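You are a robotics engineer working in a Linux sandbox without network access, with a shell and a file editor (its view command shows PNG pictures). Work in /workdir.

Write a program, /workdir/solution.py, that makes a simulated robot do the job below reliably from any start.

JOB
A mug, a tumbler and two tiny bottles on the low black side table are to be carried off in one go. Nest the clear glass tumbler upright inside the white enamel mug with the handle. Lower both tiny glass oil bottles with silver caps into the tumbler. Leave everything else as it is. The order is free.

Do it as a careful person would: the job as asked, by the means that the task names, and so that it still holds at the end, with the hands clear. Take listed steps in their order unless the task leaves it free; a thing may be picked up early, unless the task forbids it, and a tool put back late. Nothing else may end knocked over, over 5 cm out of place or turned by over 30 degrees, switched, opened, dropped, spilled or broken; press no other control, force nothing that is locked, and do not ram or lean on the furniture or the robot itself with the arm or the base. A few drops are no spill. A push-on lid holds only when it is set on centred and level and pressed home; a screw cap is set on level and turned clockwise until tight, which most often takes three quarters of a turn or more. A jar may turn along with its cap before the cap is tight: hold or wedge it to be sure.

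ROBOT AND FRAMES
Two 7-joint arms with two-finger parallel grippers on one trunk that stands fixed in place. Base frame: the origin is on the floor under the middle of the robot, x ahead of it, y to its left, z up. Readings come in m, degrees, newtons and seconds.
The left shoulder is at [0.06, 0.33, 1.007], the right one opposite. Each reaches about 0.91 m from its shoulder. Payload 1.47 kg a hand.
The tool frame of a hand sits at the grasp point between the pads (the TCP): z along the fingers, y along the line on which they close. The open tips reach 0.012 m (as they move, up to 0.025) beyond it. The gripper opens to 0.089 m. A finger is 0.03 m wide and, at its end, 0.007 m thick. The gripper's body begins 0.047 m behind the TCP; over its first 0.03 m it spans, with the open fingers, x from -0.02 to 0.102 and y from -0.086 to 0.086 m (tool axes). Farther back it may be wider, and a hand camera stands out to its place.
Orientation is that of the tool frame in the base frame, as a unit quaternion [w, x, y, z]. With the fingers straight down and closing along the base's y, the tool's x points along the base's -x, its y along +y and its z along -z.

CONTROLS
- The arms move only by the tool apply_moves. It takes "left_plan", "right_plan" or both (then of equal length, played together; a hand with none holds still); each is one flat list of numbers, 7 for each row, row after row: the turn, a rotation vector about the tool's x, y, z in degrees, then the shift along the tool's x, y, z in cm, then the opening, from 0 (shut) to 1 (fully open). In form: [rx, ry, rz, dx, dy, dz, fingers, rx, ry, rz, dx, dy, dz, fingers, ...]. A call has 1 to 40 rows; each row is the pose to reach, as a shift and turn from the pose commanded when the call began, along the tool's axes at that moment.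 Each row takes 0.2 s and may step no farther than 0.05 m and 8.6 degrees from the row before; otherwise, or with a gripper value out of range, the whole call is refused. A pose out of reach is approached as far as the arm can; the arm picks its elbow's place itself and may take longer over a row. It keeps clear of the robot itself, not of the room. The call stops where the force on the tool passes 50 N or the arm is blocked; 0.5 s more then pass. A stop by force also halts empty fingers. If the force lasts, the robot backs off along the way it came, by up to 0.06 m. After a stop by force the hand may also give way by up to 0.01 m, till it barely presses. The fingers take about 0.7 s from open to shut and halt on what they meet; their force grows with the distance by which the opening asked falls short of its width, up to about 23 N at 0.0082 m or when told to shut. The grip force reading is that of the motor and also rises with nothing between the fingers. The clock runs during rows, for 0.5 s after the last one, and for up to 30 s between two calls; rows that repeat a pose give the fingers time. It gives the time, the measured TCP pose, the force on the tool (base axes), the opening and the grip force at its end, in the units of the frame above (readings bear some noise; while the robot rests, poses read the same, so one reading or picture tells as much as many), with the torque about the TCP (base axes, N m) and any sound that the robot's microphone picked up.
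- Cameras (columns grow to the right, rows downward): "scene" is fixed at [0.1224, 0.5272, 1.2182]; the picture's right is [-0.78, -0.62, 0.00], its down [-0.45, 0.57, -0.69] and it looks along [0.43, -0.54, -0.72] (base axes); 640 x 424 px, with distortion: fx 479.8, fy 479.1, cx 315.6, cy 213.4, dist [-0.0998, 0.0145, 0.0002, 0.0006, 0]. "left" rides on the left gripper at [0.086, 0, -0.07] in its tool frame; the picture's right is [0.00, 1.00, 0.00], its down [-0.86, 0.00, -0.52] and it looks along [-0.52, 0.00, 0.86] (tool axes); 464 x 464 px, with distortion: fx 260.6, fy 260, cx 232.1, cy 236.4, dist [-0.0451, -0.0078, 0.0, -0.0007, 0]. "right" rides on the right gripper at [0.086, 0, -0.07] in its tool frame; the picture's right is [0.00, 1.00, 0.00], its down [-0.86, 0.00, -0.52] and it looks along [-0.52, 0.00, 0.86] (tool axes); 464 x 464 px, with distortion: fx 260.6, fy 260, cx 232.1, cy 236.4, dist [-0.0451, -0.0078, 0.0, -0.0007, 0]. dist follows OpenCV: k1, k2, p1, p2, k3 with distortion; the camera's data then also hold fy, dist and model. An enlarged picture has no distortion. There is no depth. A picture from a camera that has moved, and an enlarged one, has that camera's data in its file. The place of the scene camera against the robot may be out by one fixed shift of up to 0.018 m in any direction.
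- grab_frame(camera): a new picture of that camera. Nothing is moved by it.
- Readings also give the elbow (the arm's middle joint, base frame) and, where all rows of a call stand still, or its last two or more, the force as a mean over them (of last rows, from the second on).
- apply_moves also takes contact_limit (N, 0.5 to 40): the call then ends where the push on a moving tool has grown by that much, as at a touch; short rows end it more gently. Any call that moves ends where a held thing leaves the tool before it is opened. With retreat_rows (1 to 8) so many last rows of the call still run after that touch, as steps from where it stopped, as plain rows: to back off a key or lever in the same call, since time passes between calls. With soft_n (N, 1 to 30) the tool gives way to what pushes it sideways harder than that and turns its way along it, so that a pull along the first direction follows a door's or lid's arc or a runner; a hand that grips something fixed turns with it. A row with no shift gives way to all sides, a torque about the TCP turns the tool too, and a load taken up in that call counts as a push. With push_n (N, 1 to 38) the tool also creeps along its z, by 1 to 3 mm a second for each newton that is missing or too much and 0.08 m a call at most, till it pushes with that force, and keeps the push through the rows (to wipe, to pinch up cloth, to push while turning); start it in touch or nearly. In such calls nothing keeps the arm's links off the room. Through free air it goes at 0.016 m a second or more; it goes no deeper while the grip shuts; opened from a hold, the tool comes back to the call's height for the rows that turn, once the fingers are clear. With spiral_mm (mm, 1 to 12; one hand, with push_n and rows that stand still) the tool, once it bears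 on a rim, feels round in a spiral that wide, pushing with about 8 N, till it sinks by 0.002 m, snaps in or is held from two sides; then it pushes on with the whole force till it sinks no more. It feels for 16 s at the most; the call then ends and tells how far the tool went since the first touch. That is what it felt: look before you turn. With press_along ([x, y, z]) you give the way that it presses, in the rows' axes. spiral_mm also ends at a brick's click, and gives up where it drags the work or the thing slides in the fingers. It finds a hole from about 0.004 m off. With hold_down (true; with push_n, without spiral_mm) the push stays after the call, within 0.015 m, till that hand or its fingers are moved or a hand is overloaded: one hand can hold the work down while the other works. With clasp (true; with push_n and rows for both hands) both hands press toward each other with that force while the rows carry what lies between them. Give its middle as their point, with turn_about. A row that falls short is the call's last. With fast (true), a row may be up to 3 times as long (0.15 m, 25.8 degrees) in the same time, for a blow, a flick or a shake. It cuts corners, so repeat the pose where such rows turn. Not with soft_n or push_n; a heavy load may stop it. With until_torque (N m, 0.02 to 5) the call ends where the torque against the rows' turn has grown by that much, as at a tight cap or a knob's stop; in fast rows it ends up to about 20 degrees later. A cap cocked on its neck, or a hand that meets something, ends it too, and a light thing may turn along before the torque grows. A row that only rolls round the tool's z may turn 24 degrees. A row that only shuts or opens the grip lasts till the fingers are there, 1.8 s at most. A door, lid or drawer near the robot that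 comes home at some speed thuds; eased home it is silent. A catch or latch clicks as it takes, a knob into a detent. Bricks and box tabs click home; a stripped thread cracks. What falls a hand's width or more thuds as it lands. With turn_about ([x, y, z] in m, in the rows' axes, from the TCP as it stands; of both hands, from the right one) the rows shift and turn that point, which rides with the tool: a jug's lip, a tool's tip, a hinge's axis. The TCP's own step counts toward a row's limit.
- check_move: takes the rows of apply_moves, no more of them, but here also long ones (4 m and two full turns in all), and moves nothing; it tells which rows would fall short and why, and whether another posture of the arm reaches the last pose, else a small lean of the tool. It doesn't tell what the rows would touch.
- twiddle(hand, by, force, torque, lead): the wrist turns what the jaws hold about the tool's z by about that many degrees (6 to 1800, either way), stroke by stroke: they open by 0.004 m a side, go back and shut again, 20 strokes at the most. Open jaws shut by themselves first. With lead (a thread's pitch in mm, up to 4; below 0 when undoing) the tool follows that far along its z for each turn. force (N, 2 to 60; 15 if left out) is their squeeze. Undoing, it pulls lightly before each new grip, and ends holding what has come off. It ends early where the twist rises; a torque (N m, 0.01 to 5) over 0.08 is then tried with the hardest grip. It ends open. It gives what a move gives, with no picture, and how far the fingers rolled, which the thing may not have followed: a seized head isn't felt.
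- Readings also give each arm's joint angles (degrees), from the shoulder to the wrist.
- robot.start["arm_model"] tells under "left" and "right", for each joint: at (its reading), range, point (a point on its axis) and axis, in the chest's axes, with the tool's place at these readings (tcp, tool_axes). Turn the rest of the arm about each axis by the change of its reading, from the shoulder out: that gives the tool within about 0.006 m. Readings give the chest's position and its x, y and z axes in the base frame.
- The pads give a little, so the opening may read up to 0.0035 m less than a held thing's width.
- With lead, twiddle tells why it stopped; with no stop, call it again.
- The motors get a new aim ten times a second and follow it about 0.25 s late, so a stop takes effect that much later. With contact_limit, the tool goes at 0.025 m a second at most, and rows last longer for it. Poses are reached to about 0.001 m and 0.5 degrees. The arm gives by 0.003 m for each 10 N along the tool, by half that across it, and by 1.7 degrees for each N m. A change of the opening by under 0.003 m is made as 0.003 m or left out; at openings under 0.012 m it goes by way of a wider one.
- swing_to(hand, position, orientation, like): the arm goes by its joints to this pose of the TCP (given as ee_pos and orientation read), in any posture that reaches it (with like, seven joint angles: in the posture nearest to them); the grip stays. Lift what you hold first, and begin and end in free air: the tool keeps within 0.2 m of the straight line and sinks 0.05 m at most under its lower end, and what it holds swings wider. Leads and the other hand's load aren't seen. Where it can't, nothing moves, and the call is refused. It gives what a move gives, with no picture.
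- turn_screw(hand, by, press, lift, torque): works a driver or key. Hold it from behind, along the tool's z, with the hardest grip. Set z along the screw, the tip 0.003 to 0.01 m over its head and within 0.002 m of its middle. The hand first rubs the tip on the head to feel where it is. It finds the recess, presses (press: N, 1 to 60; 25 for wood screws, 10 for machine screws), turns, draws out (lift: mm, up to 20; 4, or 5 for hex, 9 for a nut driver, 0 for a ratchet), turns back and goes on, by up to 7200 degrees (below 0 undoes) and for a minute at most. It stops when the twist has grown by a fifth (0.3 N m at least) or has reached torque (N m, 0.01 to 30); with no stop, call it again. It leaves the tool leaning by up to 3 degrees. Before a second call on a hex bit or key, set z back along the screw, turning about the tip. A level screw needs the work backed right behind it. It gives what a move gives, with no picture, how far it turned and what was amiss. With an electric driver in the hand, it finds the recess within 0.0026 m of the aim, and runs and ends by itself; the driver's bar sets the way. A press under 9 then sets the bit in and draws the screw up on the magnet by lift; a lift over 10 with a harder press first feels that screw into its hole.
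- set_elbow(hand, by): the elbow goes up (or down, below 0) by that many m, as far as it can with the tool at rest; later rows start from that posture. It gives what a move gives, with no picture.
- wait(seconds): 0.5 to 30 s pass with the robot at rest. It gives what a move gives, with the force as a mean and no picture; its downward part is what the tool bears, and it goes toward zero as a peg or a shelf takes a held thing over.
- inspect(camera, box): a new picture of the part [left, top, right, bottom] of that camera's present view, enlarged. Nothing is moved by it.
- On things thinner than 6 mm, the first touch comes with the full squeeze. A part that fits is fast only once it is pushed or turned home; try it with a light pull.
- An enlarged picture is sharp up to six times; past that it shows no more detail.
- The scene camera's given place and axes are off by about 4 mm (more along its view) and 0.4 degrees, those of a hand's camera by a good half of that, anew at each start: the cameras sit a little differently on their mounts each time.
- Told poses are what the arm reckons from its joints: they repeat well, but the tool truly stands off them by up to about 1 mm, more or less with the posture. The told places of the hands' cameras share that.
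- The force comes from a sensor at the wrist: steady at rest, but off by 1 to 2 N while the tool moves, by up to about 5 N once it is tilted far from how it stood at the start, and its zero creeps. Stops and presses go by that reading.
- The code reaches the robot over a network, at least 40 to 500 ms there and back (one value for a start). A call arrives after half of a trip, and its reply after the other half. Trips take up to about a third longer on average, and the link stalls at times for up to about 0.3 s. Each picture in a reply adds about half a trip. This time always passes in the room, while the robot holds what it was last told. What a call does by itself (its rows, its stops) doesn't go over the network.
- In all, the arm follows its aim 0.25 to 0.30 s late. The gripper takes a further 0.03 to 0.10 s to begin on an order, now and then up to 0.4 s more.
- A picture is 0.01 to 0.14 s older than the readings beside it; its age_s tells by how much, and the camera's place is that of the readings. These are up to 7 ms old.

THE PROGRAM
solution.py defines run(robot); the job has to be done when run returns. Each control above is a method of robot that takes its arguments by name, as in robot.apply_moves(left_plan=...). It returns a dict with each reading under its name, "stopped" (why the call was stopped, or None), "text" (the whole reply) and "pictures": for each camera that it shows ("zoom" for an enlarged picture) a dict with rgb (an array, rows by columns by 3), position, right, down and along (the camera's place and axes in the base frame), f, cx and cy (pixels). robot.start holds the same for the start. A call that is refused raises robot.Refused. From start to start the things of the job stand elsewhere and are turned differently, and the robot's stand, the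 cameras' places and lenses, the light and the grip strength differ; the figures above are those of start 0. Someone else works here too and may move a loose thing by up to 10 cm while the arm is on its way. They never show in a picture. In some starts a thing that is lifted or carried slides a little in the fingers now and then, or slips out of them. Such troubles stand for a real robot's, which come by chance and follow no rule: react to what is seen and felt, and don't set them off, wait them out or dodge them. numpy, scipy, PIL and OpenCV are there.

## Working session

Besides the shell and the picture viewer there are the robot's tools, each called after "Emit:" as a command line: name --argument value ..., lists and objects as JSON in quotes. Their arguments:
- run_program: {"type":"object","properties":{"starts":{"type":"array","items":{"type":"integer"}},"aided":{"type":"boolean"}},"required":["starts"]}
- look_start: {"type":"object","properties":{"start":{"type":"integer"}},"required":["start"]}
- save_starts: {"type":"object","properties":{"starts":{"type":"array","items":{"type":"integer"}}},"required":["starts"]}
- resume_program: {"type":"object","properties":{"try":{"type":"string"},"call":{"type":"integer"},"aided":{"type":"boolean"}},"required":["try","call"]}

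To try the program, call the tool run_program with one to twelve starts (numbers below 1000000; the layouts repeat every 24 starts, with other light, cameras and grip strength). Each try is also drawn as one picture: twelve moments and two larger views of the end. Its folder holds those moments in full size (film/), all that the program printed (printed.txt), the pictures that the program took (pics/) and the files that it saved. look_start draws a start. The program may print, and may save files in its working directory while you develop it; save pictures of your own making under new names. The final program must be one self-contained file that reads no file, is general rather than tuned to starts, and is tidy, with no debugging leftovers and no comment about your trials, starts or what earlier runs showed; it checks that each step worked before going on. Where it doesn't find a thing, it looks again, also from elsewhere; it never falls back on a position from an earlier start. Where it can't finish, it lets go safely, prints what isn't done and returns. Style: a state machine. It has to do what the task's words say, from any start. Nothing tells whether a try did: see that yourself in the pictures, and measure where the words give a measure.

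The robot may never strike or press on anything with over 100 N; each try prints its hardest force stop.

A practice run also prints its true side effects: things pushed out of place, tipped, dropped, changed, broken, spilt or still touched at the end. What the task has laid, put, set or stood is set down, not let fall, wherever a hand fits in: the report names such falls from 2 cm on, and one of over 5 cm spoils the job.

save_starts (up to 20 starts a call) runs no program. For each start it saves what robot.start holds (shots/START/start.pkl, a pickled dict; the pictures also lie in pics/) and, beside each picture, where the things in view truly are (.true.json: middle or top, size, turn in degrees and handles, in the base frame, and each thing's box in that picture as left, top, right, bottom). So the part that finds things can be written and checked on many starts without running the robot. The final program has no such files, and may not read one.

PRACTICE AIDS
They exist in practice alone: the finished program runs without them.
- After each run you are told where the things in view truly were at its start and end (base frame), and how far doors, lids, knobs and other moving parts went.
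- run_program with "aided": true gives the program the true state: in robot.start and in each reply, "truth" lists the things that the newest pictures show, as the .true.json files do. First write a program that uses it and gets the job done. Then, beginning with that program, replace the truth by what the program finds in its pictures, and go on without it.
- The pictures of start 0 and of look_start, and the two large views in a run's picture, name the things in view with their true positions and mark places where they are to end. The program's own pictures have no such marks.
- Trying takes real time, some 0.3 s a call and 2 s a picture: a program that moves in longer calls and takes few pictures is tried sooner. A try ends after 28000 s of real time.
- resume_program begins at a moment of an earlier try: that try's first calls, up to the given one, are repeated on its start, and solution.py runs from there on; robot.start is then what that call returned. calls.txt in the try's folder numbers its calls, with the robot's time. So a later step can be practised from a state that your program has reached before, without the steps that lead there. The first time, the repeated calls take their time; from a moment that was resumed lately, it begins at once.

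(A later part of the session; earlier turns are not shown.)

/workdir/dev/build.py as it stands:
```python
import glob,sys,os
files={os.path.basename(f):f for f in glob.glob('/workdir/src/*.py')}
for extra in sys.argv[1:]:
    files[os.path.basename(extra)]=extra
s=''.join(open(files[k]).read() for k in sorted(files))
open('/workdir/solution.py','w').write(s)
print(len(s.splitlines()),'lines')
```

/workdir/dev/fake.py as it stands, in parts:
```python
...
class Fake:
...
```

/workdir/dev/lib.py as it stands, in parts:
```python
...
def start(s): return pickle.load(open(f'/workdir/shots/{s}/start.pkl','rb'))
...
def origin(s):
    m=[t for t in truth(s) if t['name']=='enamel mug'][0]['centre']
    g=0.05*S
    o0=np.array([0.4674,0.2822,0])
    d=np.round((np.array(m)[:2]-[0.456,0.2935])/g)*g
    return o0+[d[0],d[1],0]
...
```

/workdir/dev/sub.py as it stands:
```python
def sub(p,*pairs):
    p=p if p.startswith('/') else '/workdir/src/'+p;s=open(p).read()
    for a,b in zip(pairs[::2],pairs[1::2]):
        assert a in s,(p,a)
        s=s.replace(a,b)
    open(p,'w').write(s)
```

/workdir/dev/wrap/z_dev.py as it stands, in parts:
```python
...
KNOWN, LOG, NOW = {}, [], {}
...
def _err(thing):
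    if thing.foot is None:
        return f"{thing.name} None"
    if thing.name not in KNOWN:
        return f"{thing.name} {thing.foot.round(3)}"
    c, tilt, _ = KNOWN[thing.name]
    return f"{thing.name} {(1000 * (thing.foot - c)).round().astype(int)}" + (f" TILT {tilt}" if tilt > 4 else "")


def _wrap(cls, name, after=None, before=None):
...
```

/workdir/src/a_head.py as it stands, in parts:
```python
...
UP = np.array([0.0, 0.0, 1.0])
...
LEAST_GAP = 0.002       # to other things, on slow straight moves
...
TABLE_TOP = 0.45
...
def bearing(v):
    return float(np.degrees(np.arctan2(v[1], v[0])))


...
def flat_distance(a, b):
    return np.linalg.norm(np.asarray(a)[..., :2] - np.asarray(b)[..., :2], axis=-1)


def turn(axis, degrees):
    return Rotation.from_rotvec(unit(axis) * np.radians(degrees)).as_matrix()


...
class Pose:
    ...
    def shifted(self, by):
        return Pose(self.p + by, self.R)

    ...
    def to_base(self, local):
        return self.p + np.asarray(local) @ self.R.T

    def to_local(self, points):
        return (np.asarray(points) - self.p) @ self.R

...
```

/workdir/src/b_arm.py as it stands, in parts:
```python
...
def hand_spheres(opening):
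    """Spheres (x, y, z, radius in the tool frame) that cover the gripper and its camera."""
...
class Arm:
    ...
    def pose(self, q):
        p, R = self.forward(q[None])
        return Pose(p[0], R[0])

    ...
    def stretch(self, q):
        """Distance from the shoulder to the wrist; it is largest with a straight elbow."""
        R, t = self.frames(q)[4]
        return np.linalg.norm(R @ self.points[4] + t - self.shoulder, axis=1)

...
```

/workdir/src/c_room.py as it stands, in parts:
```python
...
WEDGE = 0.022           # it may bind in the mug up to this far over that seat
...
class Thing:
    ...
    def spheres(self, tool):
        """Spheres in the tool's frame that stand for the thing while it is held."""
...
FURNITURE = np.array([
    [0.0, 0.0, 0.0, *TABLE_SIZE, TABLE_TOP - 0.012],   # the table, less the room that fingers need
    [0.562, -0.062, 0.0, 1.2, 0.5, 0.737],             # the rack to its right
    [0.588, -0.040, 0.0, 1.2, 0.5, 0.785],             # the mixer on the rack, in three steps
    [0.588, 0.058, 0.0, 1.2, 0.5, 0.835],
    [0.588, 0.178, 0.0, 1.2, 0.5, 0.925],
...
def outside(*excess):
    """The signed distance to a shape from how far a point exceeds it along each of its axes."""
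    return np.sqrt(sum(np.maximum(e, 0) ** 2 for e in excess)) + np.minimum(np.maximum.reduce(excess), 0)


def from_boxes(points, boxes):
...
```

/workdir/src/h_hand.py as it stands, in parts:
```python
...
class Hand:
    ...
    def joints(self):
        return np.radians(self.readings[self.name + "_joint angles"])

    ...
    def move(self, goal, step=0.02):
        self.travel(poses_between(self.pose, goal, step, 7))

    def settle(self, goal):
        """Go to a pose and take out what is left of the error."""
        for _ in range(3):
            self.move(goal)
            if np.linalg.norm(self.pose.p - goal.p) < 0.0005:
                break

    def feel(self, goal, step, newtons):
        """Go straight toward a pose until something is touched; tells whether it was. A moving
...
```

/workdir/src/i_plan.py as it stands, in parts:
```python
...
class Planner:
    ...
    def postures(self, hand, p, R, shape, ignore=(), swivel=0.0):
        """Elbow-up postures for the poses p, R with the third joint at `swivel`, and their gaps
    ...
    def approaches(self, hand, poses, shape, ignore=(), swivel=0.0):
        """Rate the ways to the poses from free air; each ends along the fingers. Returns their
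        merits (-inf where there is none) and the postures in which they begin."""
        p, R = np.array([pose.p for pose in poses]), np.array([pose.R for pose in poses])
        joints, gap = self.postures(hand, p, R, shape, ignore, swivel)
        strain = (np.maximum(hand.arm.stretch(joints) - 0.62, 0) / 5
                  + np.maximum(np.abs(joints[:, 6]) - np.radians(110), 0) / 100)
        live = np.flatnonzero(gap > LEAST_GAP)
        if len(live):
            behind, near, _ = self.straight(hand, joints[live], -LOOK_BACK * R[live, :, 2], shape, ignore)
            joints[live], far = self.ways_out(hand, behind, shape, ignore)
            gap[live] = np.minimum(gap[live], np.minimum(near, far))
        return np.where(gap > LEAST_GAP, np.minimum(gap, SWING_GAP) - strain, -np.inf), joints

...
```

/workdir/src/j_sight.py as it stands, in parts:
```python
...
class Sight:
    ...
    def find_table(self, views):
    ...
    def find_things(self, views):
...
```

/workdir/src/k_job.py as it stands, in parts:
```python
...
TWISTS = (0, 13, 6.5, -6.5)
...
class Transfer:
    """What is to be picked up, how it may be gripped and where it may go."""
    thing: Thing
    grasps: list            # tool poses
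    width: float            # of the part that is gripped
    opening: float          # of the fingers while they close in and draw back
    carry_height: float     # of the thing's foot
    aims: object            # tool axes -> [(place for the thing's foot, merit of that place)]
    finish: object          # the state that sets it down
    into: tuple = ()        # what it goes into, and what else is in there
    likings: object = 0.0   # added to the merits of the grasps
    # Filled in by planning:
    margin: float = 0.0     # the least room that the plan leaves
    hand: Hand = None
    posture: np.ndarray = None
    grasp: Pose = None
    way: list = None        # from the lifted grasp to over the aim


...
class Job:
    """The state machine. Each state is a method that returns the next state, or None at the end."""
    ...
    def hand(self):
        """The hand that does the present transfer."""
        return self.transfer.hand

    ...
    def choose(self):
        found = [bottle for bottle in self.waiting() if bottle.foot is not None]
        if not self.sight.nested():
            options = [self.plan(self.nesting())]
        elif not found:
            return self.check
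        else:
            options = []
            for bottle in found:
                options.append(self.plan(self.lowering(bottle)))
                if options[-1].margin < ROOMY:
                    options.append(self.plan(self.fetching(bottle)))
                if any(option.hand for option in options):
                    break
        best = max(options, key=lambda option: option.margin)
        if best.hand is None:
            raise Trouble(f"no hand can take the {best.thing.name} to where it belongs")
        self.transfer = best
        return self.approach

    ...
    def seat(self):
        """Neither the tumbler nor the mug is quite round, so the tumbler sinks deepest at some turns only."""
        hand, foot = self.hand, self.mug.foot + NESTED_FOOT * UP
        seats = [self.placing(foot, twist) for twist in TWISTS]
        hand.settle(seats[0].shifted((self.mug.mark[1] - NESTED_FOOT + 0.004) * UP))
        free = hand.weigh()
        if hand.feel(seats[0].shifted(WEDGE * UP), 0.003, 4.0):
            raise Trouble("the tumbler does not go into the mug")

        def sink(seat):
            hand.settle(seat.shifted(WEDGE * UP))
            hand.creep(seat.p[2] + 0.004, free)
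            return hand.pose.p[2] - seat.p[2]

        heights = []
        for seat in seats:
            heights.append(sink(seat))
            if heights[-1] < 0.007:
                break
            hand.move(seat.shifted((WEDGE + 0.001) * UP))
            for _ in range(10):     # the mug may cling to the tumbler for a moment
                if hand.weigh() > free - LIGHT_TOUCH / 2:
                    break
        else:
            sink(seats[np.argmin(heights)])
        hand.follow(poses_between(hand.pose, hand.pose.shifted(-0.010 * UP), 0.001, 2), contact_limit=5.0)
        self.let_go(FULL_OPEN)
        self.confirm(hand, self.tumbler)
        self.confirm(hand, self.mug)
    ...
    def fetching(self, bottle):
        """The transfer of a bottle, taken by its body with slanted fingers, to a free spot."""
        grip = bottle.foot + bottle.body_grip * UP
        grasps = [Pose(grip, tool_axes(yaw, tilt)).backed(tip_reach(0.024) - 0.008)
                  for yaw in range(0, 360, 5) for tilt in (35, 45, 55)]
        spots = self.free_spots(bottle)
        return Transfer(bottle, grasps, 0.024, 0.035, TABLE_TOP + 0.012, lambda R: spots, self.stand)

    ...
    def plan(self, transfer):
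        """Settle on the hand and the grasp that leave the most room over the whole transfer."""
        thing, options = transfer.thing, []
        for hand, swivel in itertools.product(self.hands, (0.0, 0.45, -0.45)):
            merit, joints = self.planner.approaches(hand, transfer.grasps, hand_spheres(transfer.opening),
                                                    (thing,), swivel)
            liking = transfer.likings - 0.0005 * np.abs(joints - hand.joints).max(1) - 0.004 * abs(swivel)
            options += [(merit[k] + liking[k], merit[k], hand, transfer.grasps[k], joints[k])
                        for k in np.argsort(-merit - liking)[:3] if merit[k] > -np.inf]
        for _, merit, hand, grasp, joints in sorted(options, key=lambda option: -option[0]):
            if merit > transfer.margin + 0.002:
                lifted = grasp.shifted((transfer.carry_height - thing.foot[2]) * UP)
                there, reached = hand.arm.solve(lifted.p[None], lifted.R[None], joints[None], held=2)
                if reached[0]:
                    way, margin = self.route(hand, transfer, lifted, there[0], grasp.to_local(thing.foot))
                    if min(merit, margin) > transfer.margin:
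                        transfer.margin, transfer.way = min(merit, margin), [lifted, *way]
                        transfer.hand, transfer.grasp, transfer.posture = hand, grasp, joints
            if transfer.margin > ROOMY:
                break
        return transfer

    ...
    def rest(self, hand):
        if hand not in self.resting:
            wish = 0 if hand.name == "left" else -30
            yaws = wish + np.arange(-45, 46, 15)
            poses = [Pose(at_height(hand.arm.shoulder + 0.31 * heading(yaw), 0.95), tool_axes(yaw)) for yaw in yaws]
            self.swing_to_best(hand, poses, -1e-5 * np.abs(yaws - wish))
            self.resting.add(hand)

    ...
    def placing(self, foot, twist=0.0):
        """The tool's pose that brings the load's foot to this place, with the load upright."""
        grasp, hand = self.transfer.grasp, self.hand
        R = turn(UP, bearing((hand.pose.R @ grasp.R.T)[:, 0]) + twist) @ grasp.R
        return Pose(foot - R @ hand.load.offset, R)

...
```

```bash
cd /workdir/runs/016_start99; ls; grep -n "" calls.txt | sed -n 60,150p | cut -c1-220
```

```text
calls.txt
film
film.png
log.pkl
pics
printed.txt
solution.py
60:60 97.1 s apply_moves
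61:61 97.9 s apply_moves
62:62 98.8 s apply_moves
63:63 100.6 s apply_moves
64:64 102.8 s apply_moves
65:65 106.9 s apply_moves
66:66 107.7 s apply_moves
67:67 107.8 s inspect
68:68 108.7 s apply_moves
69:69 109.5 s apply_moves
70:70 110.4 s apply_moves
71:71 111.6 s apply_moves
72:72 115.1 s apply_moves
73:73 115.9 s apply_moves
74:74 117.1 s apply_moves
75:75 118.0 s apply_moves
76:76 119.2 s apply_moves
77:77 120.3 s apply_moves
78:78 121.1 s apply_moves
79:79 122.0 s apply_moves
80:80 123.2 s apply_moves
81:81 124.4 s apply_moves
82:82 125.7 s apply_moves
83:83 126.9 s apply_moves
84:84 128.2 s apply_moves
85:85 129.4 s apply_moves
86:86 130.7 s apply_moves
87:87 131.9 s apply_moves
88:88 133.1 s apply_moves
89:89 134.4 s apply_moves
90:90 135.6 s apply_moves
91:91 136.9 s apply_moves
92:92 138.1 s apply_moves
93:93 139.3 s apply_moves
94:94 140.6 s apply_moves
95:95 141.8 s apply_moves
96:96 143.1 s apply_moves
97:97 144.3 s apply_moves
98:98 145.6 s apply_moves
99:99 146.8 s apply_moves
100:100 148.0 s apply_moves
101:101 148.9 s apply_moves
102:102 150.1 s apply_moves
103:103 151.0 s apply_moves
104:104 152.2 s apply_moves
105:105 153.4 s apply_moves
106:106 154.7 s apply_moves
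107:107 155.9 s apply_moves
108:108 157.2 s apply_moves
109:109 158.4 s apply_moves
110:110 159.7 s apply_moves
111:111 160.9 s apply_moves
112:112 162.2 s apply_moves
113:113 163.0 s apply_moves
114:114 164.2 s apply_moves
115:115 165.3 s apply_moves
116:116 166.1 s apply_moves
117:117 167.0 s apply_moves
118:118 168.2 s apply_moves
119:119 169.4 s apply_moves
120:120 170.3 s apply_moves
121:121 171.5 s apply_moves
122:122 172.8 s apply_moves
123:123 173.6 s apply_moves
124:124 174.5 s apply_moves
125:125 175.7 s apply_moves
126:126 176.9 s apply_moves
127:127 178.2 s apply_moves
128:128 179.4 s apply_moves
129:129 180.7 s apply_moves
130:130 181.9 s apply_moves
131:131 183.4 s apply_moves
132:132 184.6 s apply_moves
133:133 186.3 s apply_moves
134:134 186.3 s inspect
135:135 186.6 s inspect
136:136 189.9 s swing_to
137:137 191.5 s swing_to
138:138 193.7 s swing_to
139:139 196.0 s swing_to
140:140 197.7 s apply_moves
141:141 197.8 s inspect
142:142 198.7 s apply_moves
143:143 199.5 s apply_moves
144:144 200.3 s apply_moves
145:145 202.6 s apply_moves
146:146 203.4 s apply_moves
147:147 205.4 s apply_moves
148:148 206.5 s apply_moves
149:149 215.1 s apply_moves
150:150 216.3 s apply_moves
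```

View /workdir/runs/016_start99/film.png

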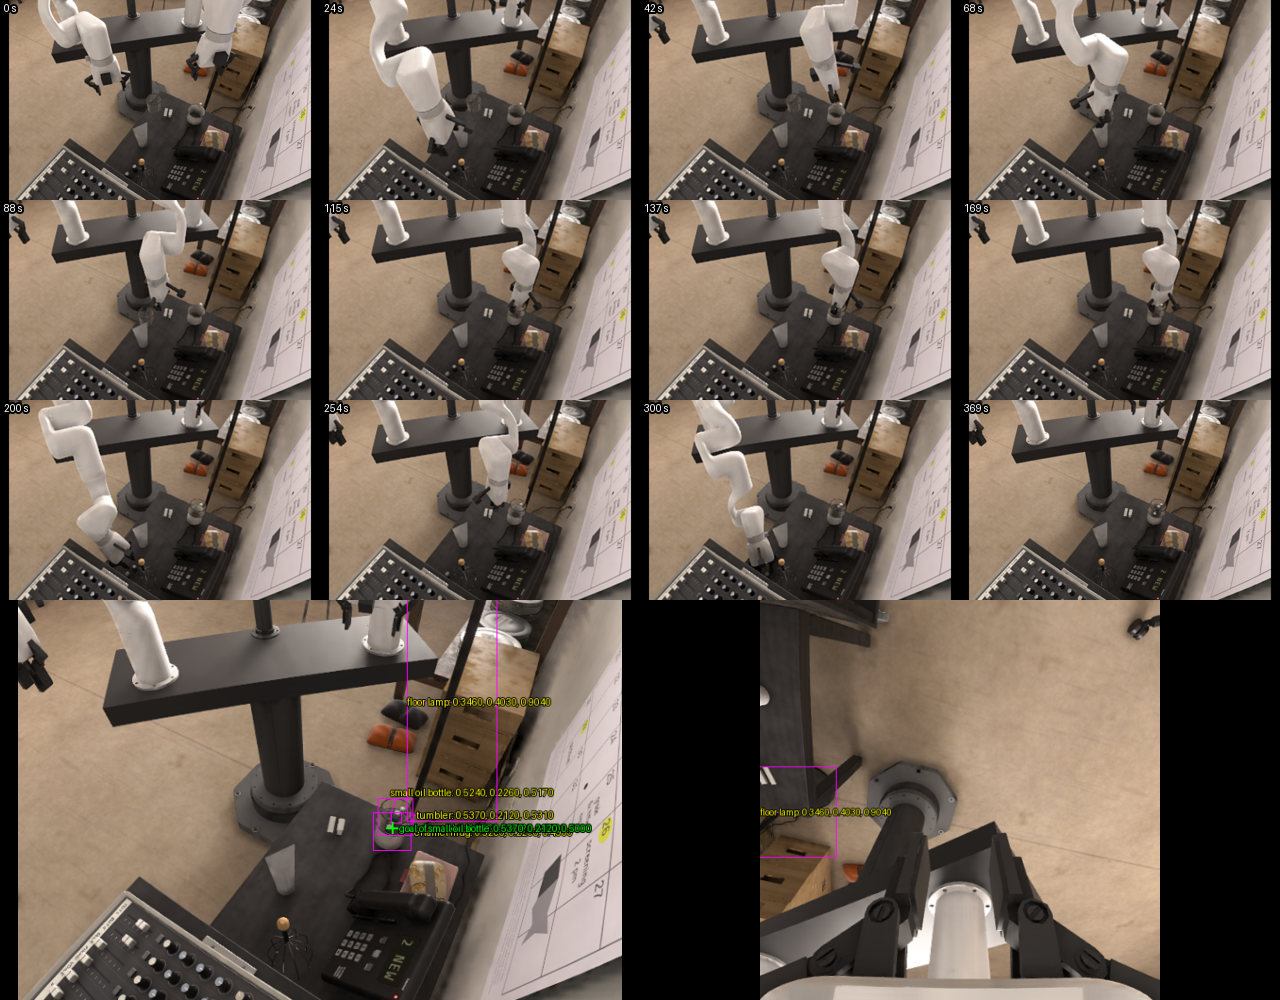

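```bash
cd /workdir/dev; cat >> wrap/z_dev.py <<'E'
_TR = []
_wrap(Hand, "weigh", lambda h, r, *a: _TR.append(f"{1000 * h.pose.p[2]:.1f}:{r or 0:.1f}"))


def _crept(h, r, *a):
    if NOW["state"] == "seat":
        t, m = KNOWN.get("tumbler"), KNOWN.get("mug")
        print("   creep", r, "tool yaw", round(bearing(h.pose.R[:, 0])), "foot", round(h.pose.to_base(h.load.offset)[2], 4), t and (t[0][2], (1000 * (t[0] - m[0])[:2]).round(1), t[1], t[2], m[2]), *_TR[:1], "..", *_TR[-4:])
    _TR.clear()


_wrap(Hand, "creep", _crept)
E
python3 build.py wrap/z_dev.py
```

```text
1547 lines
```

Emit:
run_program --starts '[99]' --aided true

```text
start 99: the program ran to its end; ended at 385 s after 264 calls; force stops 0; side effects: none; picture: runs/017_start99/film.png
truly, at the start (base frame, m): tumbler middle [0.42, 0.013, 0.496], turned -56.0 degrees; enamel mug middle [0.527, 0.223, 0.49], turned 135.0 degrees; small oil bottle middle [0.753, -0.187, 0.461], turned -135.0 degrees; small oil bottle middle [0.735, -0.148, 0.47], turned -135.0 degrees; hand cream tube middle [0.613, -0.089, 0.553], turned -75.0 degrees; mixer channel one fader middle [0.782, -0.311, 0.786], slid to 0.045 (shut 0.0, open 0.06); phone handset middle [0.764, 0.108, 0.586], turned -47.0 degrees; hand cream cap middle [0.613, -0.089, 0.462], turned -75.0 degrees; wire head massager middle [0.797, -0.111, 0.585], turned -135.0 degrees; mixer channel one mute key middle [0.811, -0.282, 0.793], slid to -0.0 (shut 0.0, open 0.002); mixer channel two fader middle [0.801, -0.331, 0.786], slid to 0.045 (shut 0.0, open 0.06); mixer channel one pan knob middle [0.829, -0.264, 0.81], turned to -0.0 degrees (shut -135.0, open 135.0); oil bottle cap middle [0.735, -0.148, 0.495], turned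 -135.0 degrees; mixer channel two mute key middle [0.83, -0.302, 0.793], slid to -0.0 (shut 0.0, open 0.002); mixer channel three fader middle [0.791, -0.38, 0.773], slid to -0.0 (shut 0.0, open 0.06); floor lamp middle [0.346, 0.403, 0.904], turned -45.0 degrees
truly, at the end (base frame, m): tumbler middle [0.538, 0.213, 0.518], turned -46.0 degrees; enamel mug middle [0.527, 0.224, 0.49], turned 134.0 degrees; small oil bottle middle [0.533, 0.229, 0.495], turned -63.0 degrees; small oil bottle middle [0.542, 0.197, 0.504], turned -106.0 degrees; floor lamp middle [0.346, 0.403, 0.904], turned -45.0 degrees
truly, parts that move: mixer channel one fader slides from 0 (shut) to 60 (open) mm: 45 at the start, 45 to 45 on the way, 45 at the end; mixer channel one mute key slides from 0 (shut) to 2 (open) mm: -0 at the start, -0 to -0 on the way, -0 at the end; mixer channel two fader slides from 0 (shut) to 60 (open) mm: 45 at the start, 45 to 45 on the way, 45 at the end; mixer channel one pan knob turns from -135 (shut) to 135 (open) degrees: -0 at the start, -0 to -0 on the way, -0 at the end; mixer channel two mute key slides from 0 (shut) to 2 (open) mm: -0 at the start, -0 to -0 on the way, -0 at the end; mixer channel three fader slides from 0 (shut) to 60 (open) mm: -0 at the start, -0 to -0 on the way, -0 at the end; mixer channel one bass knob turns from -135 (shut) to 135 (open) degrees: -0 at the start, -0 to -0 on the way, -0 at the end; mixer channel two pan knob turns from -135 (shut) to 135 (open) degrees: -0 at the start, -0 to -0 on the way, -0 at the end
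   table [0.294 0.082 0.   ] -45.0
   survey mug [-1  1  0] tumbler [2 1 0] tall bottle [-1  0  0] short bottle [-3  1  0] tube [ -2   2 -26] TILT 180 massager [-1  1  0]
[41] plan tumbler seat left 0.012 95 0 [ 70  44 -26 120  44  26  60]
   confirm False tumbler [-48  33   0]
approach: the tumbler is not where it was
   survey mug [-1  1  0] tumbler [-1  1  0] tall bottle [-1  0  0] short bottle [-1  1  0] tube [ -2  -2 -26] TILT 180 massager [-1  1  0]
[85] plan tumbler seat left 0.012 95 0 [ 65  52 -26 103  38  34  66]
   confirm True tumbler [0 0 0]
   confirm True mug [0 1 0]
   creep True tool yaw 50 foot 0.4871 (np.float64(0.487), array([-1.1,  0.5]), 0, -54.0, 134.0) 618.5:-2.7 .. 573.6:-2.6 573.6:-2.6 572.8:-2.7 572.3:-1.8
   creep True tool yaw 63 foot 0.4811 (np.float64(0.481), array([-0.5,  0.1]), 0, -40.0, 136.0) 578.7:-2.6 .. 568.0:-2.5 567.1:-2.5 566.5:-2.2 566.3:-0.6
   creep True tool yaw 57 foot 0.477 (np.float64(0.477), array([-0.3,  0.3]), 0, -47.0, 135.0) 578.3:-2.7 .. 563.9:-2.6 563.1:-2.7 563.1:-2.7 562.2:-1.2
   let go tumbler [0.083  0.2559 0.4717] true [0.0834 0.2565 0.472 ]
   confirm True tumbler [ 0  0 -1]
   confirm True mug [0 2 0]
[193] plan tall bottle stand right 0.0048 80 45 [-25  74  26 110 -25 -31 -34]
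   confirm True tall bottle [ 1 -1  0]
   let go tall bottle [0.2265 0.1302 0.45  ] true [0.2255 0.13   0.45  ]
   confirm True tall bottle [0 1 0]
[235] plan tall bottle lower left 0.012 120 0 [ 55  58 -26  95  39  36  83]
   confirm True tall bottle [0 0 0]
   confirm True mug [0 1 0]
   confirm True tumbler [ 0  0 -1]
   let go tall bottle [0.0984 0.2485 0.4836] true [0.0975 0.2481 0.484 ]
   confirm True tumbler [ 0 -1 -1]
   into tall bottle [-1  0 -2] short bottle [-1  1  0] []
[289] plan short bottle stand right 0.0114 55 45 [  7  71   0 108  -3 -45   0]
   confirm True short bottle [0 0 0]
   let go short bottle [0.2244 0.131  0.4498] true [0.2241 0.1314 0.45  ]
   confirm True short bottle [0 0 0]
[335] plan short bottle lower left 0.012 105 0 [ 56  61 -26  93  41  36  68]
   confirm True short bottle [0 0 0]
   confirm True mug [0 2 0]
   confirm True tumbler [-1  1 -1]
   let go short bottle [0.0685 0.2646 0.4934] true [0.0685 0.2643 0.493 ]
   confirm True tumbler [ 0  0 -1]
   into tall bottle [-1  0 -2] short bottle [ 1 -1 -2] []
The tumbler is nested in the mug and both bottles are in the tumbler.
```

```bash
cd /workdir/dev; PYTHONPATH=. python3 - <<'E'
from sub import sub
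sub('k_job.py','''        if hand.feel(seats[0].shifted(WEDGE * UP), 0.003, 4.0):
''','''        if hand.feel(seats[0].shifted(loose), 0.003, 4.0):
''','''        seats = [self.placing(foot, twist) for twist in TWISTS]
''','''        seats, loose = [self.placing(foot, twist) for twist in TWISTS], (WEDGE + 0.005) * UP
''','''            hand.settle(seat.shifted(WEDGE * UP))
''','''            hand.settle(seat.shifted(loose))
''','''            hand.move(seat.shifted((WEDGE + 0.001) * UP))
''','''            hand.move(seat.shifted(loose))
''')
E
cat > mc.py <<'E'
from fake import *
rng=np.random.default_rng(int(sys.argv[2]) if len(sys.argv)>2 else 0)
def setup(n,sd=0.0015):
    f=Fake(n);j=Job(f);j.sight.find_table([]);j.sight.find_things([])
    T=j.room.table
    j.room.table=Pose(T.to_base([0.002+sd*rng.normal(),sd*rng.normal(),0]),turn(UP,0.2*rng.normal())@T.R)
    for t in j.things: t.foot=t.foot+[-0.001+sd*rng.normal(),sd*rng.normal(),0]
    for h in j.hands: j.rest(h)
    return j
if __name__=='__main__':
  for n in map(int,sys.argv[1].split(',')):
    o=[]
    for k in range(6):
        j=setup(n);j.tumbler.foot=j.mug.foot+0.021*UP;t=time.time()
        a=j.plan(j.fetching(j.tall));j.tall.foot=j.tumbler.foot+[0.017,0,0.011];b=j.plan(j.fetching(j.short))
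        o.append(f"{1000*a.margin:.1f}/{1000*b.margin:.1f}")
    print(n,j.room.table.p.round(2),*o,round(time.time()-t,1))
E
python3 - <<'E'
from lib import *
d={}
for s in range(24): d.setdefault(tuple(origin(s).round(3)[:2]),[]).append(s)
print(d)
E
(python3 mc.py 0,3,9,10 & python3 mc.py 6,5,1,18; wait)
```

```text
{(np.float64(0.467), np.float64(0.282)): [0, 2, 4, 7, 12, 13, 16, 21, 22, 23], (np.float64(0.432), np.float64(0.459)): [1], (np.float64(0.538), np.float64(0.211)): [3, 14], (np.float64(0.432), np.float64(0.318)): [5], (np.float64(0.397), np.float64(0.494)): [6, 17], (np.float64(0.503), np.float64(0.388)): [8, 9], (np.float64(0.361), np.float64(0.388)): [10, 11, 15, 19, 20], (np.float64(0.397), np.float64(0.353)): [18]}
0 [0.22 0.16 0.  ] 3.4/12.5 6.0/9.9 7.9/14.4 4.5/10.4 3.5/11.5 2.3/13.3 2.7
3 [0.3  0.09 0.  ] 2.6/11.5 5.4/14.9 4.5/13.1 6.5/10.4 0.0/14.2 6.1/11.1 2.6
9 [0.26 0.26 0.  ] 2.5/6.2 6.1/9.3 4.1/4.6 2.5/8.3 0.0/10.6 2.3/6.1 3.5
10 [0.12 0.27 0.  ] 4.0/8.2 3.5/13.7 5.3/13.9 5.9/12.5 6.6/15.1 4.6/14.2 2.4
6 [0.15 0.37 0.  ] 3.2/12.1 6.3/12.1 7.8/13.7 4.2/12.1 3.1/13.2 2.2/14.0 2.2
5 [0.19 0.19 0.  ] 2.4/12.3 6.6/15.3 5.3/14.0 6.5/11.0 2.1/14.3 6.1/12.5 2.8
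1 [0.19 0.33 0.  ] 6.8/7.6 7.7/10.6 7.8/4.1 4.9/5.3 2.5/8.1 5.0/6.5 3.1
18 [0.15 0.23 0.  ] 5.4/9.2 4.7/12.4 6.8/14.5 7.2/12.2 6.7/15.5 6.0/13.7 2.4
```

```bash
cd /workdir/dev; cat > mc2.py <<'E'
from mc import *
for n in map(int,sys.argv[1].split(',')):
    o=[]
    for k in range(6):
        j=setup(n);j.tumbler.foot=j.mug.foot+0.021*UP;t=time.time()
        a=j.plan(j.fetching(j.short));j.short.foot=j.tumbler.foot+[0.017,0,0.011];b=j.plan(j.fetching(j.tall))
        o.append(f"{1000*a.margin:.1f}/{1000*b.margin:.1f}")
    print(n,j.room.table.p.round(2),*o,round(time.time()-t,1))
E
(python3 mc2.py 0,3,9,10 & python3 mc2.py 6,5,1,18; wait)
cat > mc3.py <<'E'
from mc import *
for n in (0,9):
    j=setup(n,0);j.tumbler.foot=j.mug.foot+0.021*UP
    a=j.plan(j.fetching(j.tall));h=a.hand;shape=hand_spheres(a.opening)
    q,_=j.planner.postures(h,a.grasp.p[None],a.grasp.R[None],shape,(j.tall,),a.posture[2])
    C,r=h.arm.spheres(q,shape);C=C[0]
    print(n,a.margin,bearing(a.grasp.R[:,0])+45,np.degrees(np.arccos(-a.grasp.R[2,2])))
    for t in j.things:
        if t is j.tall: continue
        d=np.min([outside(flat_distance(C,t.foot)-ra,C[:,2]-t.foot[2]-he) for ra,he in t.cover],0)-r;k=d.argmin();print('  ',t.name,round(1000*d[k],1),a.grasp.to_local(C[k]).round(3),r[k].round(3),'z',C[k,2].round(3))
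    for b in FURNITURE[:7]:
        d=from_boxes(j.room.table.to_local(C),b[None])-r;k=d.argmin();print('  ',b,round(1000*d[k],1),a.grasp.to_local(C[k]).round(3))
E
python3 mc3.py
```

```text
6 [0.15 0.37 0.  ] 0.0/8.6 0.0/10.4 2.4/10.6 2.8/7.7 2.3/9.9 0.0/10.4 1.5
5 [0.19 0.19 0.  ] 0.0/9.4 5.2/11.4 3.9/10.6 4.8/10.9 0.0/12.9 4.4/9.5 2.6
1 [0.19 0.33 0.  ] 2.0/9.7 0.0/10.2 0.0/11.9 6.0/4.9 0.0/10.2 0.0/9.3 1.6
18 [0.15 0.23 0.  ] 2.9/8.9 3.5/8.8 4.4/11.2 3.8/10.4 6.8/10.3 2.8/12.2 2.4
0 [0.22 0.16 0.  ] 2.9/8.8 4.4/10.6 4.6/10.9 3.4/7.0 3.8/10.1 0.0/7.9 1.7
3 [0.3  0.09 0.  ] 0.0/5.4 2.4/5.5 3.9/7.4 3.2/7.8 0.0/7.3 3.2/8.7 2.6
9 [0.26 0.26 0.  ] 0.0/6.6 0.0/7.5 0.0/10.3 3.3/2.5 0.0/6.2 0.0/7.8 1.7
10 [0.12 0.27 0.  ] 0.0/9.7 3.3/9.6 3.4/12.0 0.0/10.8 5.6/11.1 2.3/10.7 2.3
0 0.005117383301225249 80.0 45.00000000000001
   mug 267.7 [-0.    -0.064 -0.058] 0.012 z 0.533
   tumbler 304.2 [-0.    -0.064 -0.058] 0.012 z 0.533
   short bottle 5.1 [-0.011  0.021  0.02 ] 0.004 z 0.47
   tube 8.7 [-0.    -0.064 -0.058] 0.012 z 0.533
   massager 11.5 [0.01  0.021 0.02 ] 0.004 z 0.485
   [0.    0.    0.    0.55  0.5   0.438] 28.0 [-0.011 -0.021  0.02 ]
   [ 0.562 -0.062  0.     1.2    0.5    0.737] 19.2 [-0.     0.064 -0.058]
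   [ 0.588 -0.04   0.     1.2    0.5    0.785] 45.2 [-0.     0.064 -0.058]
   [0.588 0.058 0.    1.2   0.5   0.835] 45.2 [-0.     0.064 -0.058]
   [0.588 0.178 0.    1.2   0.5   0.925] 90.0 [0.01  0.021 0.02 ]
   [0.27  0.275 0.    0.51  0.5   0.56 ] 115.8 [ 0.01  -0.021  0.02 ]
   [0.27  0.335 0.    0.51  0.5   0.69 ] 174.7 [ 0.088 -0.    -0.076]
9 0.0026016185475540854 80.0 45.00000000000001
   mug 268.7 [-0.    -0.064 -0.058] 0.012 z 0.533
   tumbler 305.2 [-0.    -0.064 -0.058] 0.012 z 0.533
   short bottle 4.7 [-0.011  0.021  0.02 ] 0.004 z 0.47
   tube 9.3 [-0.    -0.064 -0.058] 0.012 z 0.533
   massager 12.3 [0.01  0.021 0.02 ] 0.004 z 0.485
   [0.    0.    0.    0.55  0.5   0.438] 28.0 [-0.011  0.021  0.02 ]
   [ 0.562 -0.062  0.     1.2    0.5    0.737] 18.8 [-0.     0.064 -0.058]
   [ 0.588 -0.04   0.     1.2    0.5    0.785] 44.8 [-0.     0.064 -0.058]
   [0.588 0.058 0.    1.2   0.5   0.835] 44.8 [-0.     0.064 -0.058]
   [0.588 0.178 0.    1.2   0.5   0.925] 89.5 [0.01  0.021 0.02 ]
   [0.27  0.275 0.    0.51  0.5   0.56 ] 115.0 [ 0.01  -0.021  0.02 ]
   [0.27  0.335 0.    0.51  0.5   0.69 ] 173.9 [ 0.088  0.    -0.076]
```

```bash
cd /workdir/dev; cat > mc4.py <<'E'
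from mc import *
import fake
_route=Job.route
def route(s,hand,tr,start,joints,offset):
    r=_route(s,hand,tr,start,joints,offset);print('     route',hand.name,round(bearing(start.R[:,0])+45),round(np.degrees(np.arccos(-start.R[2,2]))),np.degrees(joints).round(),'stretch',hand.arm.stretch(joints[None]).round(3),round(1000*r[1],1));return r
Job.route=route
j=setup(9,0);T=j.room.table
j.room.table=Pose(np.array([0.266,0.263,0]),turn(UP,-45))
j.short.foot=j.short.foot+[-0.002,-0.001,0];j.things[5].foot=j.things[5].foot+[-0.001,0.001,0]
j.tumbler.foot=j.mug.foot+0.021*UP;j.tall.foot=j.tumbler.foot+[0.017,0,0.011]
print(j.plan(j.fetching(j.short)).margin)
tr=j.fetching(j.short)
for sw in (0,.45,-.45,.8,-.8):
    m,q=j.planner.approaches(j.hands[1],tr.grasps,hand_spheres(tr.opening),(j.short,),sw)
    print(sw,[(round(bearing(tr.grasps[k].R[:,0])+45),round(np.degrees(np.arccos(-tr.grasps[k].R[2,2]))),round(1000*m[k],1),int(np.degrees(q[k,4]))) for k in np.argsort(-m)[:8] if m[k]>-1])
E
python3 mc4.py
```

```text
     route right 50 35 [ 24.  97.   0.  45. -69.  12.  85.] stretch [0.637] -inf
     route right 50 35 [ 42. 100. -26.  52.  10.   1.  38.] stretch [0.628] 16.4
0.011906758469291638
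0 [(50, 35, np.float64(10.4), -117), (45, 35, np.float64(5.3), -109), (65, 45, np.float64(-1.0), 15), (40, 35, np.float64(-1.5), -101)]
0.45 [(50, 35, np.float64(10.1), -121), (45, 35, np.float64(5.1), -117)]
-0.45 [(50, 35, np.float64(11.9), 126), (55, 35, np.float64(7.6), 135), (60, 45, np.float64(6.9), 0), (45, 35, np.float64(6.5), -106), (65, 45, np.float64(0.2), 0), (40, 35, np.float64(-0.6), -86)]
0.8 [(50, 35, np.float64(10.4), -129), (45, 35, np.float64(5.3), -126), (40, 35, np.float64(-1.6), -123)]
-0.8 [(55, 45, np.float64(13.0), -11), (50, 45, np.float64(11.9), -9), (50, 35, np.float64(10.5), 118), (55, 35, np.float64(6.4), 124), (60, 45, np.float64(6.4), -14), (45, 35, np.float64(5.7), 108), (45, 45, np.float64(1.7), -7), (40, 35, np.float64(-1.0), 97)]
```

```bash
cd /workdir/dev; PYTHONPATH=. python3 - <<'E'
from sub import sub
sub('i_plan.py','''                  + np.maximum(np.abs(joints[:, 6]) - np.radians(110), 0) / 100)''','''                  + np.maximum(np.abs(joints[:, [4, 6]]) - np.radians([90, 110]), 0).sum(1) / 100)''')
sub('k_job.py','(0.0, 0.45, -0.45)','(0.0, 0.4, -0.4, 0.75, -0.75)')
sub('/workdir/dev/mc.py','''o.append(f"{1000*a.margin:.1f}/{1000*b.margin:.1f}")''','''o.append('/'.join(f"{1000*x.margin:.1f}"+(f"{x.hand.name[0]}{np.degrees(x.posture[2]):.0f},{np.degrees(x.posture[4]):.0f}" if x.hand else '') for x in(a,b)))''')
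E
(python3 mc.py 0,3,9,10 & python3 mc.py 6,5,1,18; wait);(python3 mc.py 9,9,9 1 & python3 mc.py 3,1,3 2; wait)
```

```text
0 [0.22 0.16 0.  ] 3.4r0,-24/12.5r0,9 6.0r0,-24/9.9r0,17 7.9r0,-24/14.4r0,17 4.5r0,-24/10.4r0,10 3.5r23,-7/11.5r0,9 2.3r0,-17/13.3r0,18 3.2
3 [0.3  0.09 0.  ] 2.5r23,-13/11.5r0,-3 5.4r0,111/14.9r0,6 4.5r0,111/13.1r0,5 5.7r23,-28/10.4r0,6 0.0/14.2r0,-3 4.9r23,-28/11.1r0,-3 3.0
9 [0.26 0.26 0.  ] 2.5r0,-14/13.0r-43,-6 5.9r23,-8/7.8r-23,-129 4.1r0,-14/4.6r-43,-9 2.6r23,1/9.8r-43,-9 0.0/12.0r-43,-9 2.4r23,0/7.6r-43,-9 4.1
10 [0.12 0.27 0.  ] 4.0r0,-1/8.2r0,31 3.5r0,-1/13.7r0,31 5.3r0,-1/13.9r0,39 5.9r0,0/12.5r0,39 6.6r0,-0/15.1r0,39 4.6r0,-1/14.2r0,39 3.0
6 [0.15 0.37 0.  ] 3.2r0,9/12.1l0,61 6.3r0,10/12.1l0,72 7.8r0,9/13.7l0,61 4.2r0,10/12.1l0,73 3.1r0,11/13.2l0,61 2.2r0,18/14.0l0,60 3.1
5 [0.19 0.19 0.  ] 2.4r0,-16/12.3r0,16 6.6r0,-15/15.3r0,24 5.3r0,-16/14.0r0,24 6.5r0,-16/11.0r0,24 2.1r23,-7/14.3r0,16 6.1r0,-16/12.5r0,17 3.3
1 [0.19 0.33 0.  ] 6.8r0,2/7.6l0,74 7.7r0,-6/10.6l0,74 7.8r0,2/8.7r-43,-2 4.9r0,2/12.5r-43,-1 2.5r0,10/8.1l0,73 5.0r0,2/10.8r-43,-1 3.7
18 [0.15 0.23 0.  ] 5.4r0,-8/9.2r0,17 4.7r0,-8/12.4r0,31 6.8r0,-8/14.5r0,25 7.2r0,-8/12.2r0,25 6.7r0,-7/15.5r0,31 6.0r0,-9/13.7r0,31 3.1
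3 [0.29 0.09 0.  ] 2.7r0,103/12.4r0,-3 2.4r23,-13/10.6r0,-3 2.7r23,-13/11.7r0,-3 5.1r43,-2/11.5r0,-3 6.9r43,-2/11.2r0,-3 3.0r0,110/11.9r0,6 3.4
1 [0.19 0.33 0.  ] 6.7r0,2/8.3l0,74 4.2r0,10/14.1r-43,-1 3.8r0,2/8.2l0,73 4.4r0,2/7.3l0,73 6.8r0,2/8.4r-43,-1 4.3r0,2/7.7l0,73 3.1
3 [0.3  0.09 0.  ] 4.1r0,111/14.2r0,-3 4.4r43,1/7.7r0,-3 1.0r23,-12/11.5r0,-2 3.3r23,-13/10.5r0,-3 7.0r43,1/11.3r0,6 4.7r43,1/10.5r0,5 4.2
9 [0.26 0.26 0.  ] 2.8r23,1/7.8r-23,-129 2.8r23,1/10.6r-43,-5 3.9r0,-13/10.3r-43,-9 2.3r0,-14/6.3r-23,-130 0.0/9.5r-43,-9 2.1r0,-14/9.5r-43,-9 4.6
9 [0.26 0.27 0.  ] 2.1r23,0/8.3r-23,-130 2.8r0,-14/9.2r-43,-9 0.0/11.5r-43,-9 2.5r0,-14/6.2r-23,-129 0.0/10.3r-43,-9 0.0/11.9r-43,-9 3.3
9 [0.26 0.26 0.  ] 0.0/8.6r-43,-9 2.7r0,-13/6.8r-43,-9 2.9r23,0/8.8r-43,-9 0.0/6.5r-23,-128 2.4r23,0/7.3r-23,-129 4.0r0,-14/6.3r-43,-9 5.7
```

```bash
cd /workdir/dev; PYTHONPATH=. python3 - <<'E'
from sub import sub
sub('k_job.py','''    margin: float = 0.0     # the least room that the plan leaves''','''    margin: float = -np.inf     # the least room that the plan leaves''',
'''                if any(option.hand for option in options):''','''                if max(option.margin for option in options) > LEAST_GAP:''',
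'0.024, 0.035, TABLE_TOP','0.024, 0.033, TABLE_TOP')
E
(python3 mc.py 0,3,9,10 & python3 mc.py 6,5,1,18; wait);(python3 mc.py 9,9,9 1 & python3 mc.py 3,1,3 2; wait)
```

```text
0 [0.22 0.16 0.  ] 4.2r0,-24/12.8r0,9 6.8r0,-24/9.9r0,17 8.8r0,-24/14.6r0,17 5.3r0,-24/9.0r0,18 4.0r0,-24/11.5r0,9 2.3r0,-17/13.8r0,18 3.4
3 [0.3  0.09 0.  ] 2.7r0,103/11.5r0,-3 7.5r43,1/14.9r0,6 4.5r0,111/13.1r0,5 6.7r23,-28/10.4r0,6 2.2r0,103/14.2r0,-3 5.9r23,-28/11.2r0,6 3.0
9 [0.26 0.26 0.  ] 3.4r0,-14/13.1r-43,-6 6.8r23,-8/7.8r-23,-129 5.1r0,-14/4.9r-43,-9 1.0r0,-14/10.4r-43,-9 0.1r0,-5/12.3r-43,-9 2.4r0,-14/8.2r-43,-9 4.3
10 [0.12 0.27 0.  ] 4.9r0,-1/10.3r0,29 4.2r0,-1/14.3r0,39 6.3r0,-1/14.6r0,39 6.8r0,0/13.2r0,39 7.3r0,-0/15.8r0,39 5.6r0,-1/15.0r0,39 3.2
6 [0.15 0.37 0.  ] 4.1r0,9/12.1l0,61 6.9r0,10/12.8l0,72 8.7r0,9/13.9l0,61 5.2r0,10/12.4l0,61 4.1r0,11/13.9l0,61 3.1r0,18/14.7l0,60 3.3
5 [0.19 0.19 0.  ] 3.4r0,-16/12.3r0,16 7.5r0,-15/15.5r0,24 6.1r0,-16/14.0r0,24 7.5r0,-16/11.0r0,24 2.8r0,-16/14.4r0,16 7.0r0,-16/13.1r0,17 3.3
1 [0.19 0.33 0.  ] 7.7r0,2/7.6l0,74 8.3r0,-6/10.6l0,74 8.5r0,2/9.0r-43,-2 4.5r0,2/13.2r-43,-1 3.5r0,10/8.1l0,73 6.0r0,2/11.5r-43,-1 3.9
18 [0.15 0.23 0.  ] 6.2r0,-9/9.7r0,17 5.5r0,-8/12.4r0,31 7.8r0,-8/15.2r0,25 8.1r0,-8/12.9r0,25 7.7r0,-16/16.2r0,31 7.1r0,-8/14.5r0,31 3.2
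3 [0.29 0.09 0.  ] 4.8r43,1/12.4r0,-3 2.5r23,-13/11.2r0,-3 2.8r0,110/11.7r0,-3 4.3r0,111/12.1r0,-3 7.7r43,-2/11.2r0,-3 5.3r43,1/11.9r0,6 6.2
1 [0.19 0.33 0.  ] 7.5r0,2/8.3l0,74 5.2r0,10/14.7r-43,-1 4.8r0,2/8.2l0,73 5.4r0,2/7.3l0,73 7.4r0,2/8.7r-43,-1 5.3r0,2/7.7l0,73 3.2
3 [0.3  0.09 0.  ] 4.7r0,111/14.9r0,-3 5.4r43,1/7.7r0,-3 2.5r0,110/12.1r0,-2 3.3r23,-13/10.5r0,-3 8.0r43,1/11.8r0,6 4.7r23,-28/10.5r0,5 6.8
9 [0.26 0.26 0.  ] 2.6r0,-14/7.8r-23,-129 2.5r0,-14/13.0r-43,-5 6.4r23,-8/10.6r-43,-9 3.3r0,-14/6.3r-23,-130 0.1r0,-5/9.5r-43,-9 3.1r0,-14/9.6r-43,-9 5.7
9 [0.26 0.27 0.  ] 2.0r0,-14/8.3r-23,-130 3.8r0,-14/9.5r-43,-9 1.1r0,-14/11.7r-43,-9 3.5r0,-14/6.2r-23,-129 0.4r0,-5/10.3r-43,-9 0.6r0,-14/11.9r-43,-9 4.4
9 [0.26 0.26 0.  ] 2.6r0,-5/8.9r-43,-9 3.7r0,-13/7.1r-43,-9 2.8r0,-14/9.1r-43,-9 2.3r0,-5/6.6r-23,-128 2.2r0,-14/7.3r-23,-129 5.0r0,-14/6.6r-43,-9 6.1
```

```bash
cd /workdir/dev; cat >> wrap/z_dev.py <<'E'
_print = print


def print(*a):
    with open("dev.txt", "a") as f:
        _print(*a, file=f)
    if not str(a[0]).startswith(("   ", "[")) or "TILT" in str(a[-1]):
        _print(*a)
E
sed -i 's/(f" TILT {tilt}" if tilt > 4 else "")/(f" TILT {tilt}" if 4 < tilt < 175 else "")/' wrap/z_dev.py; python3 build.py wrap/z_dev.py
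```

```text
1555 lines
```

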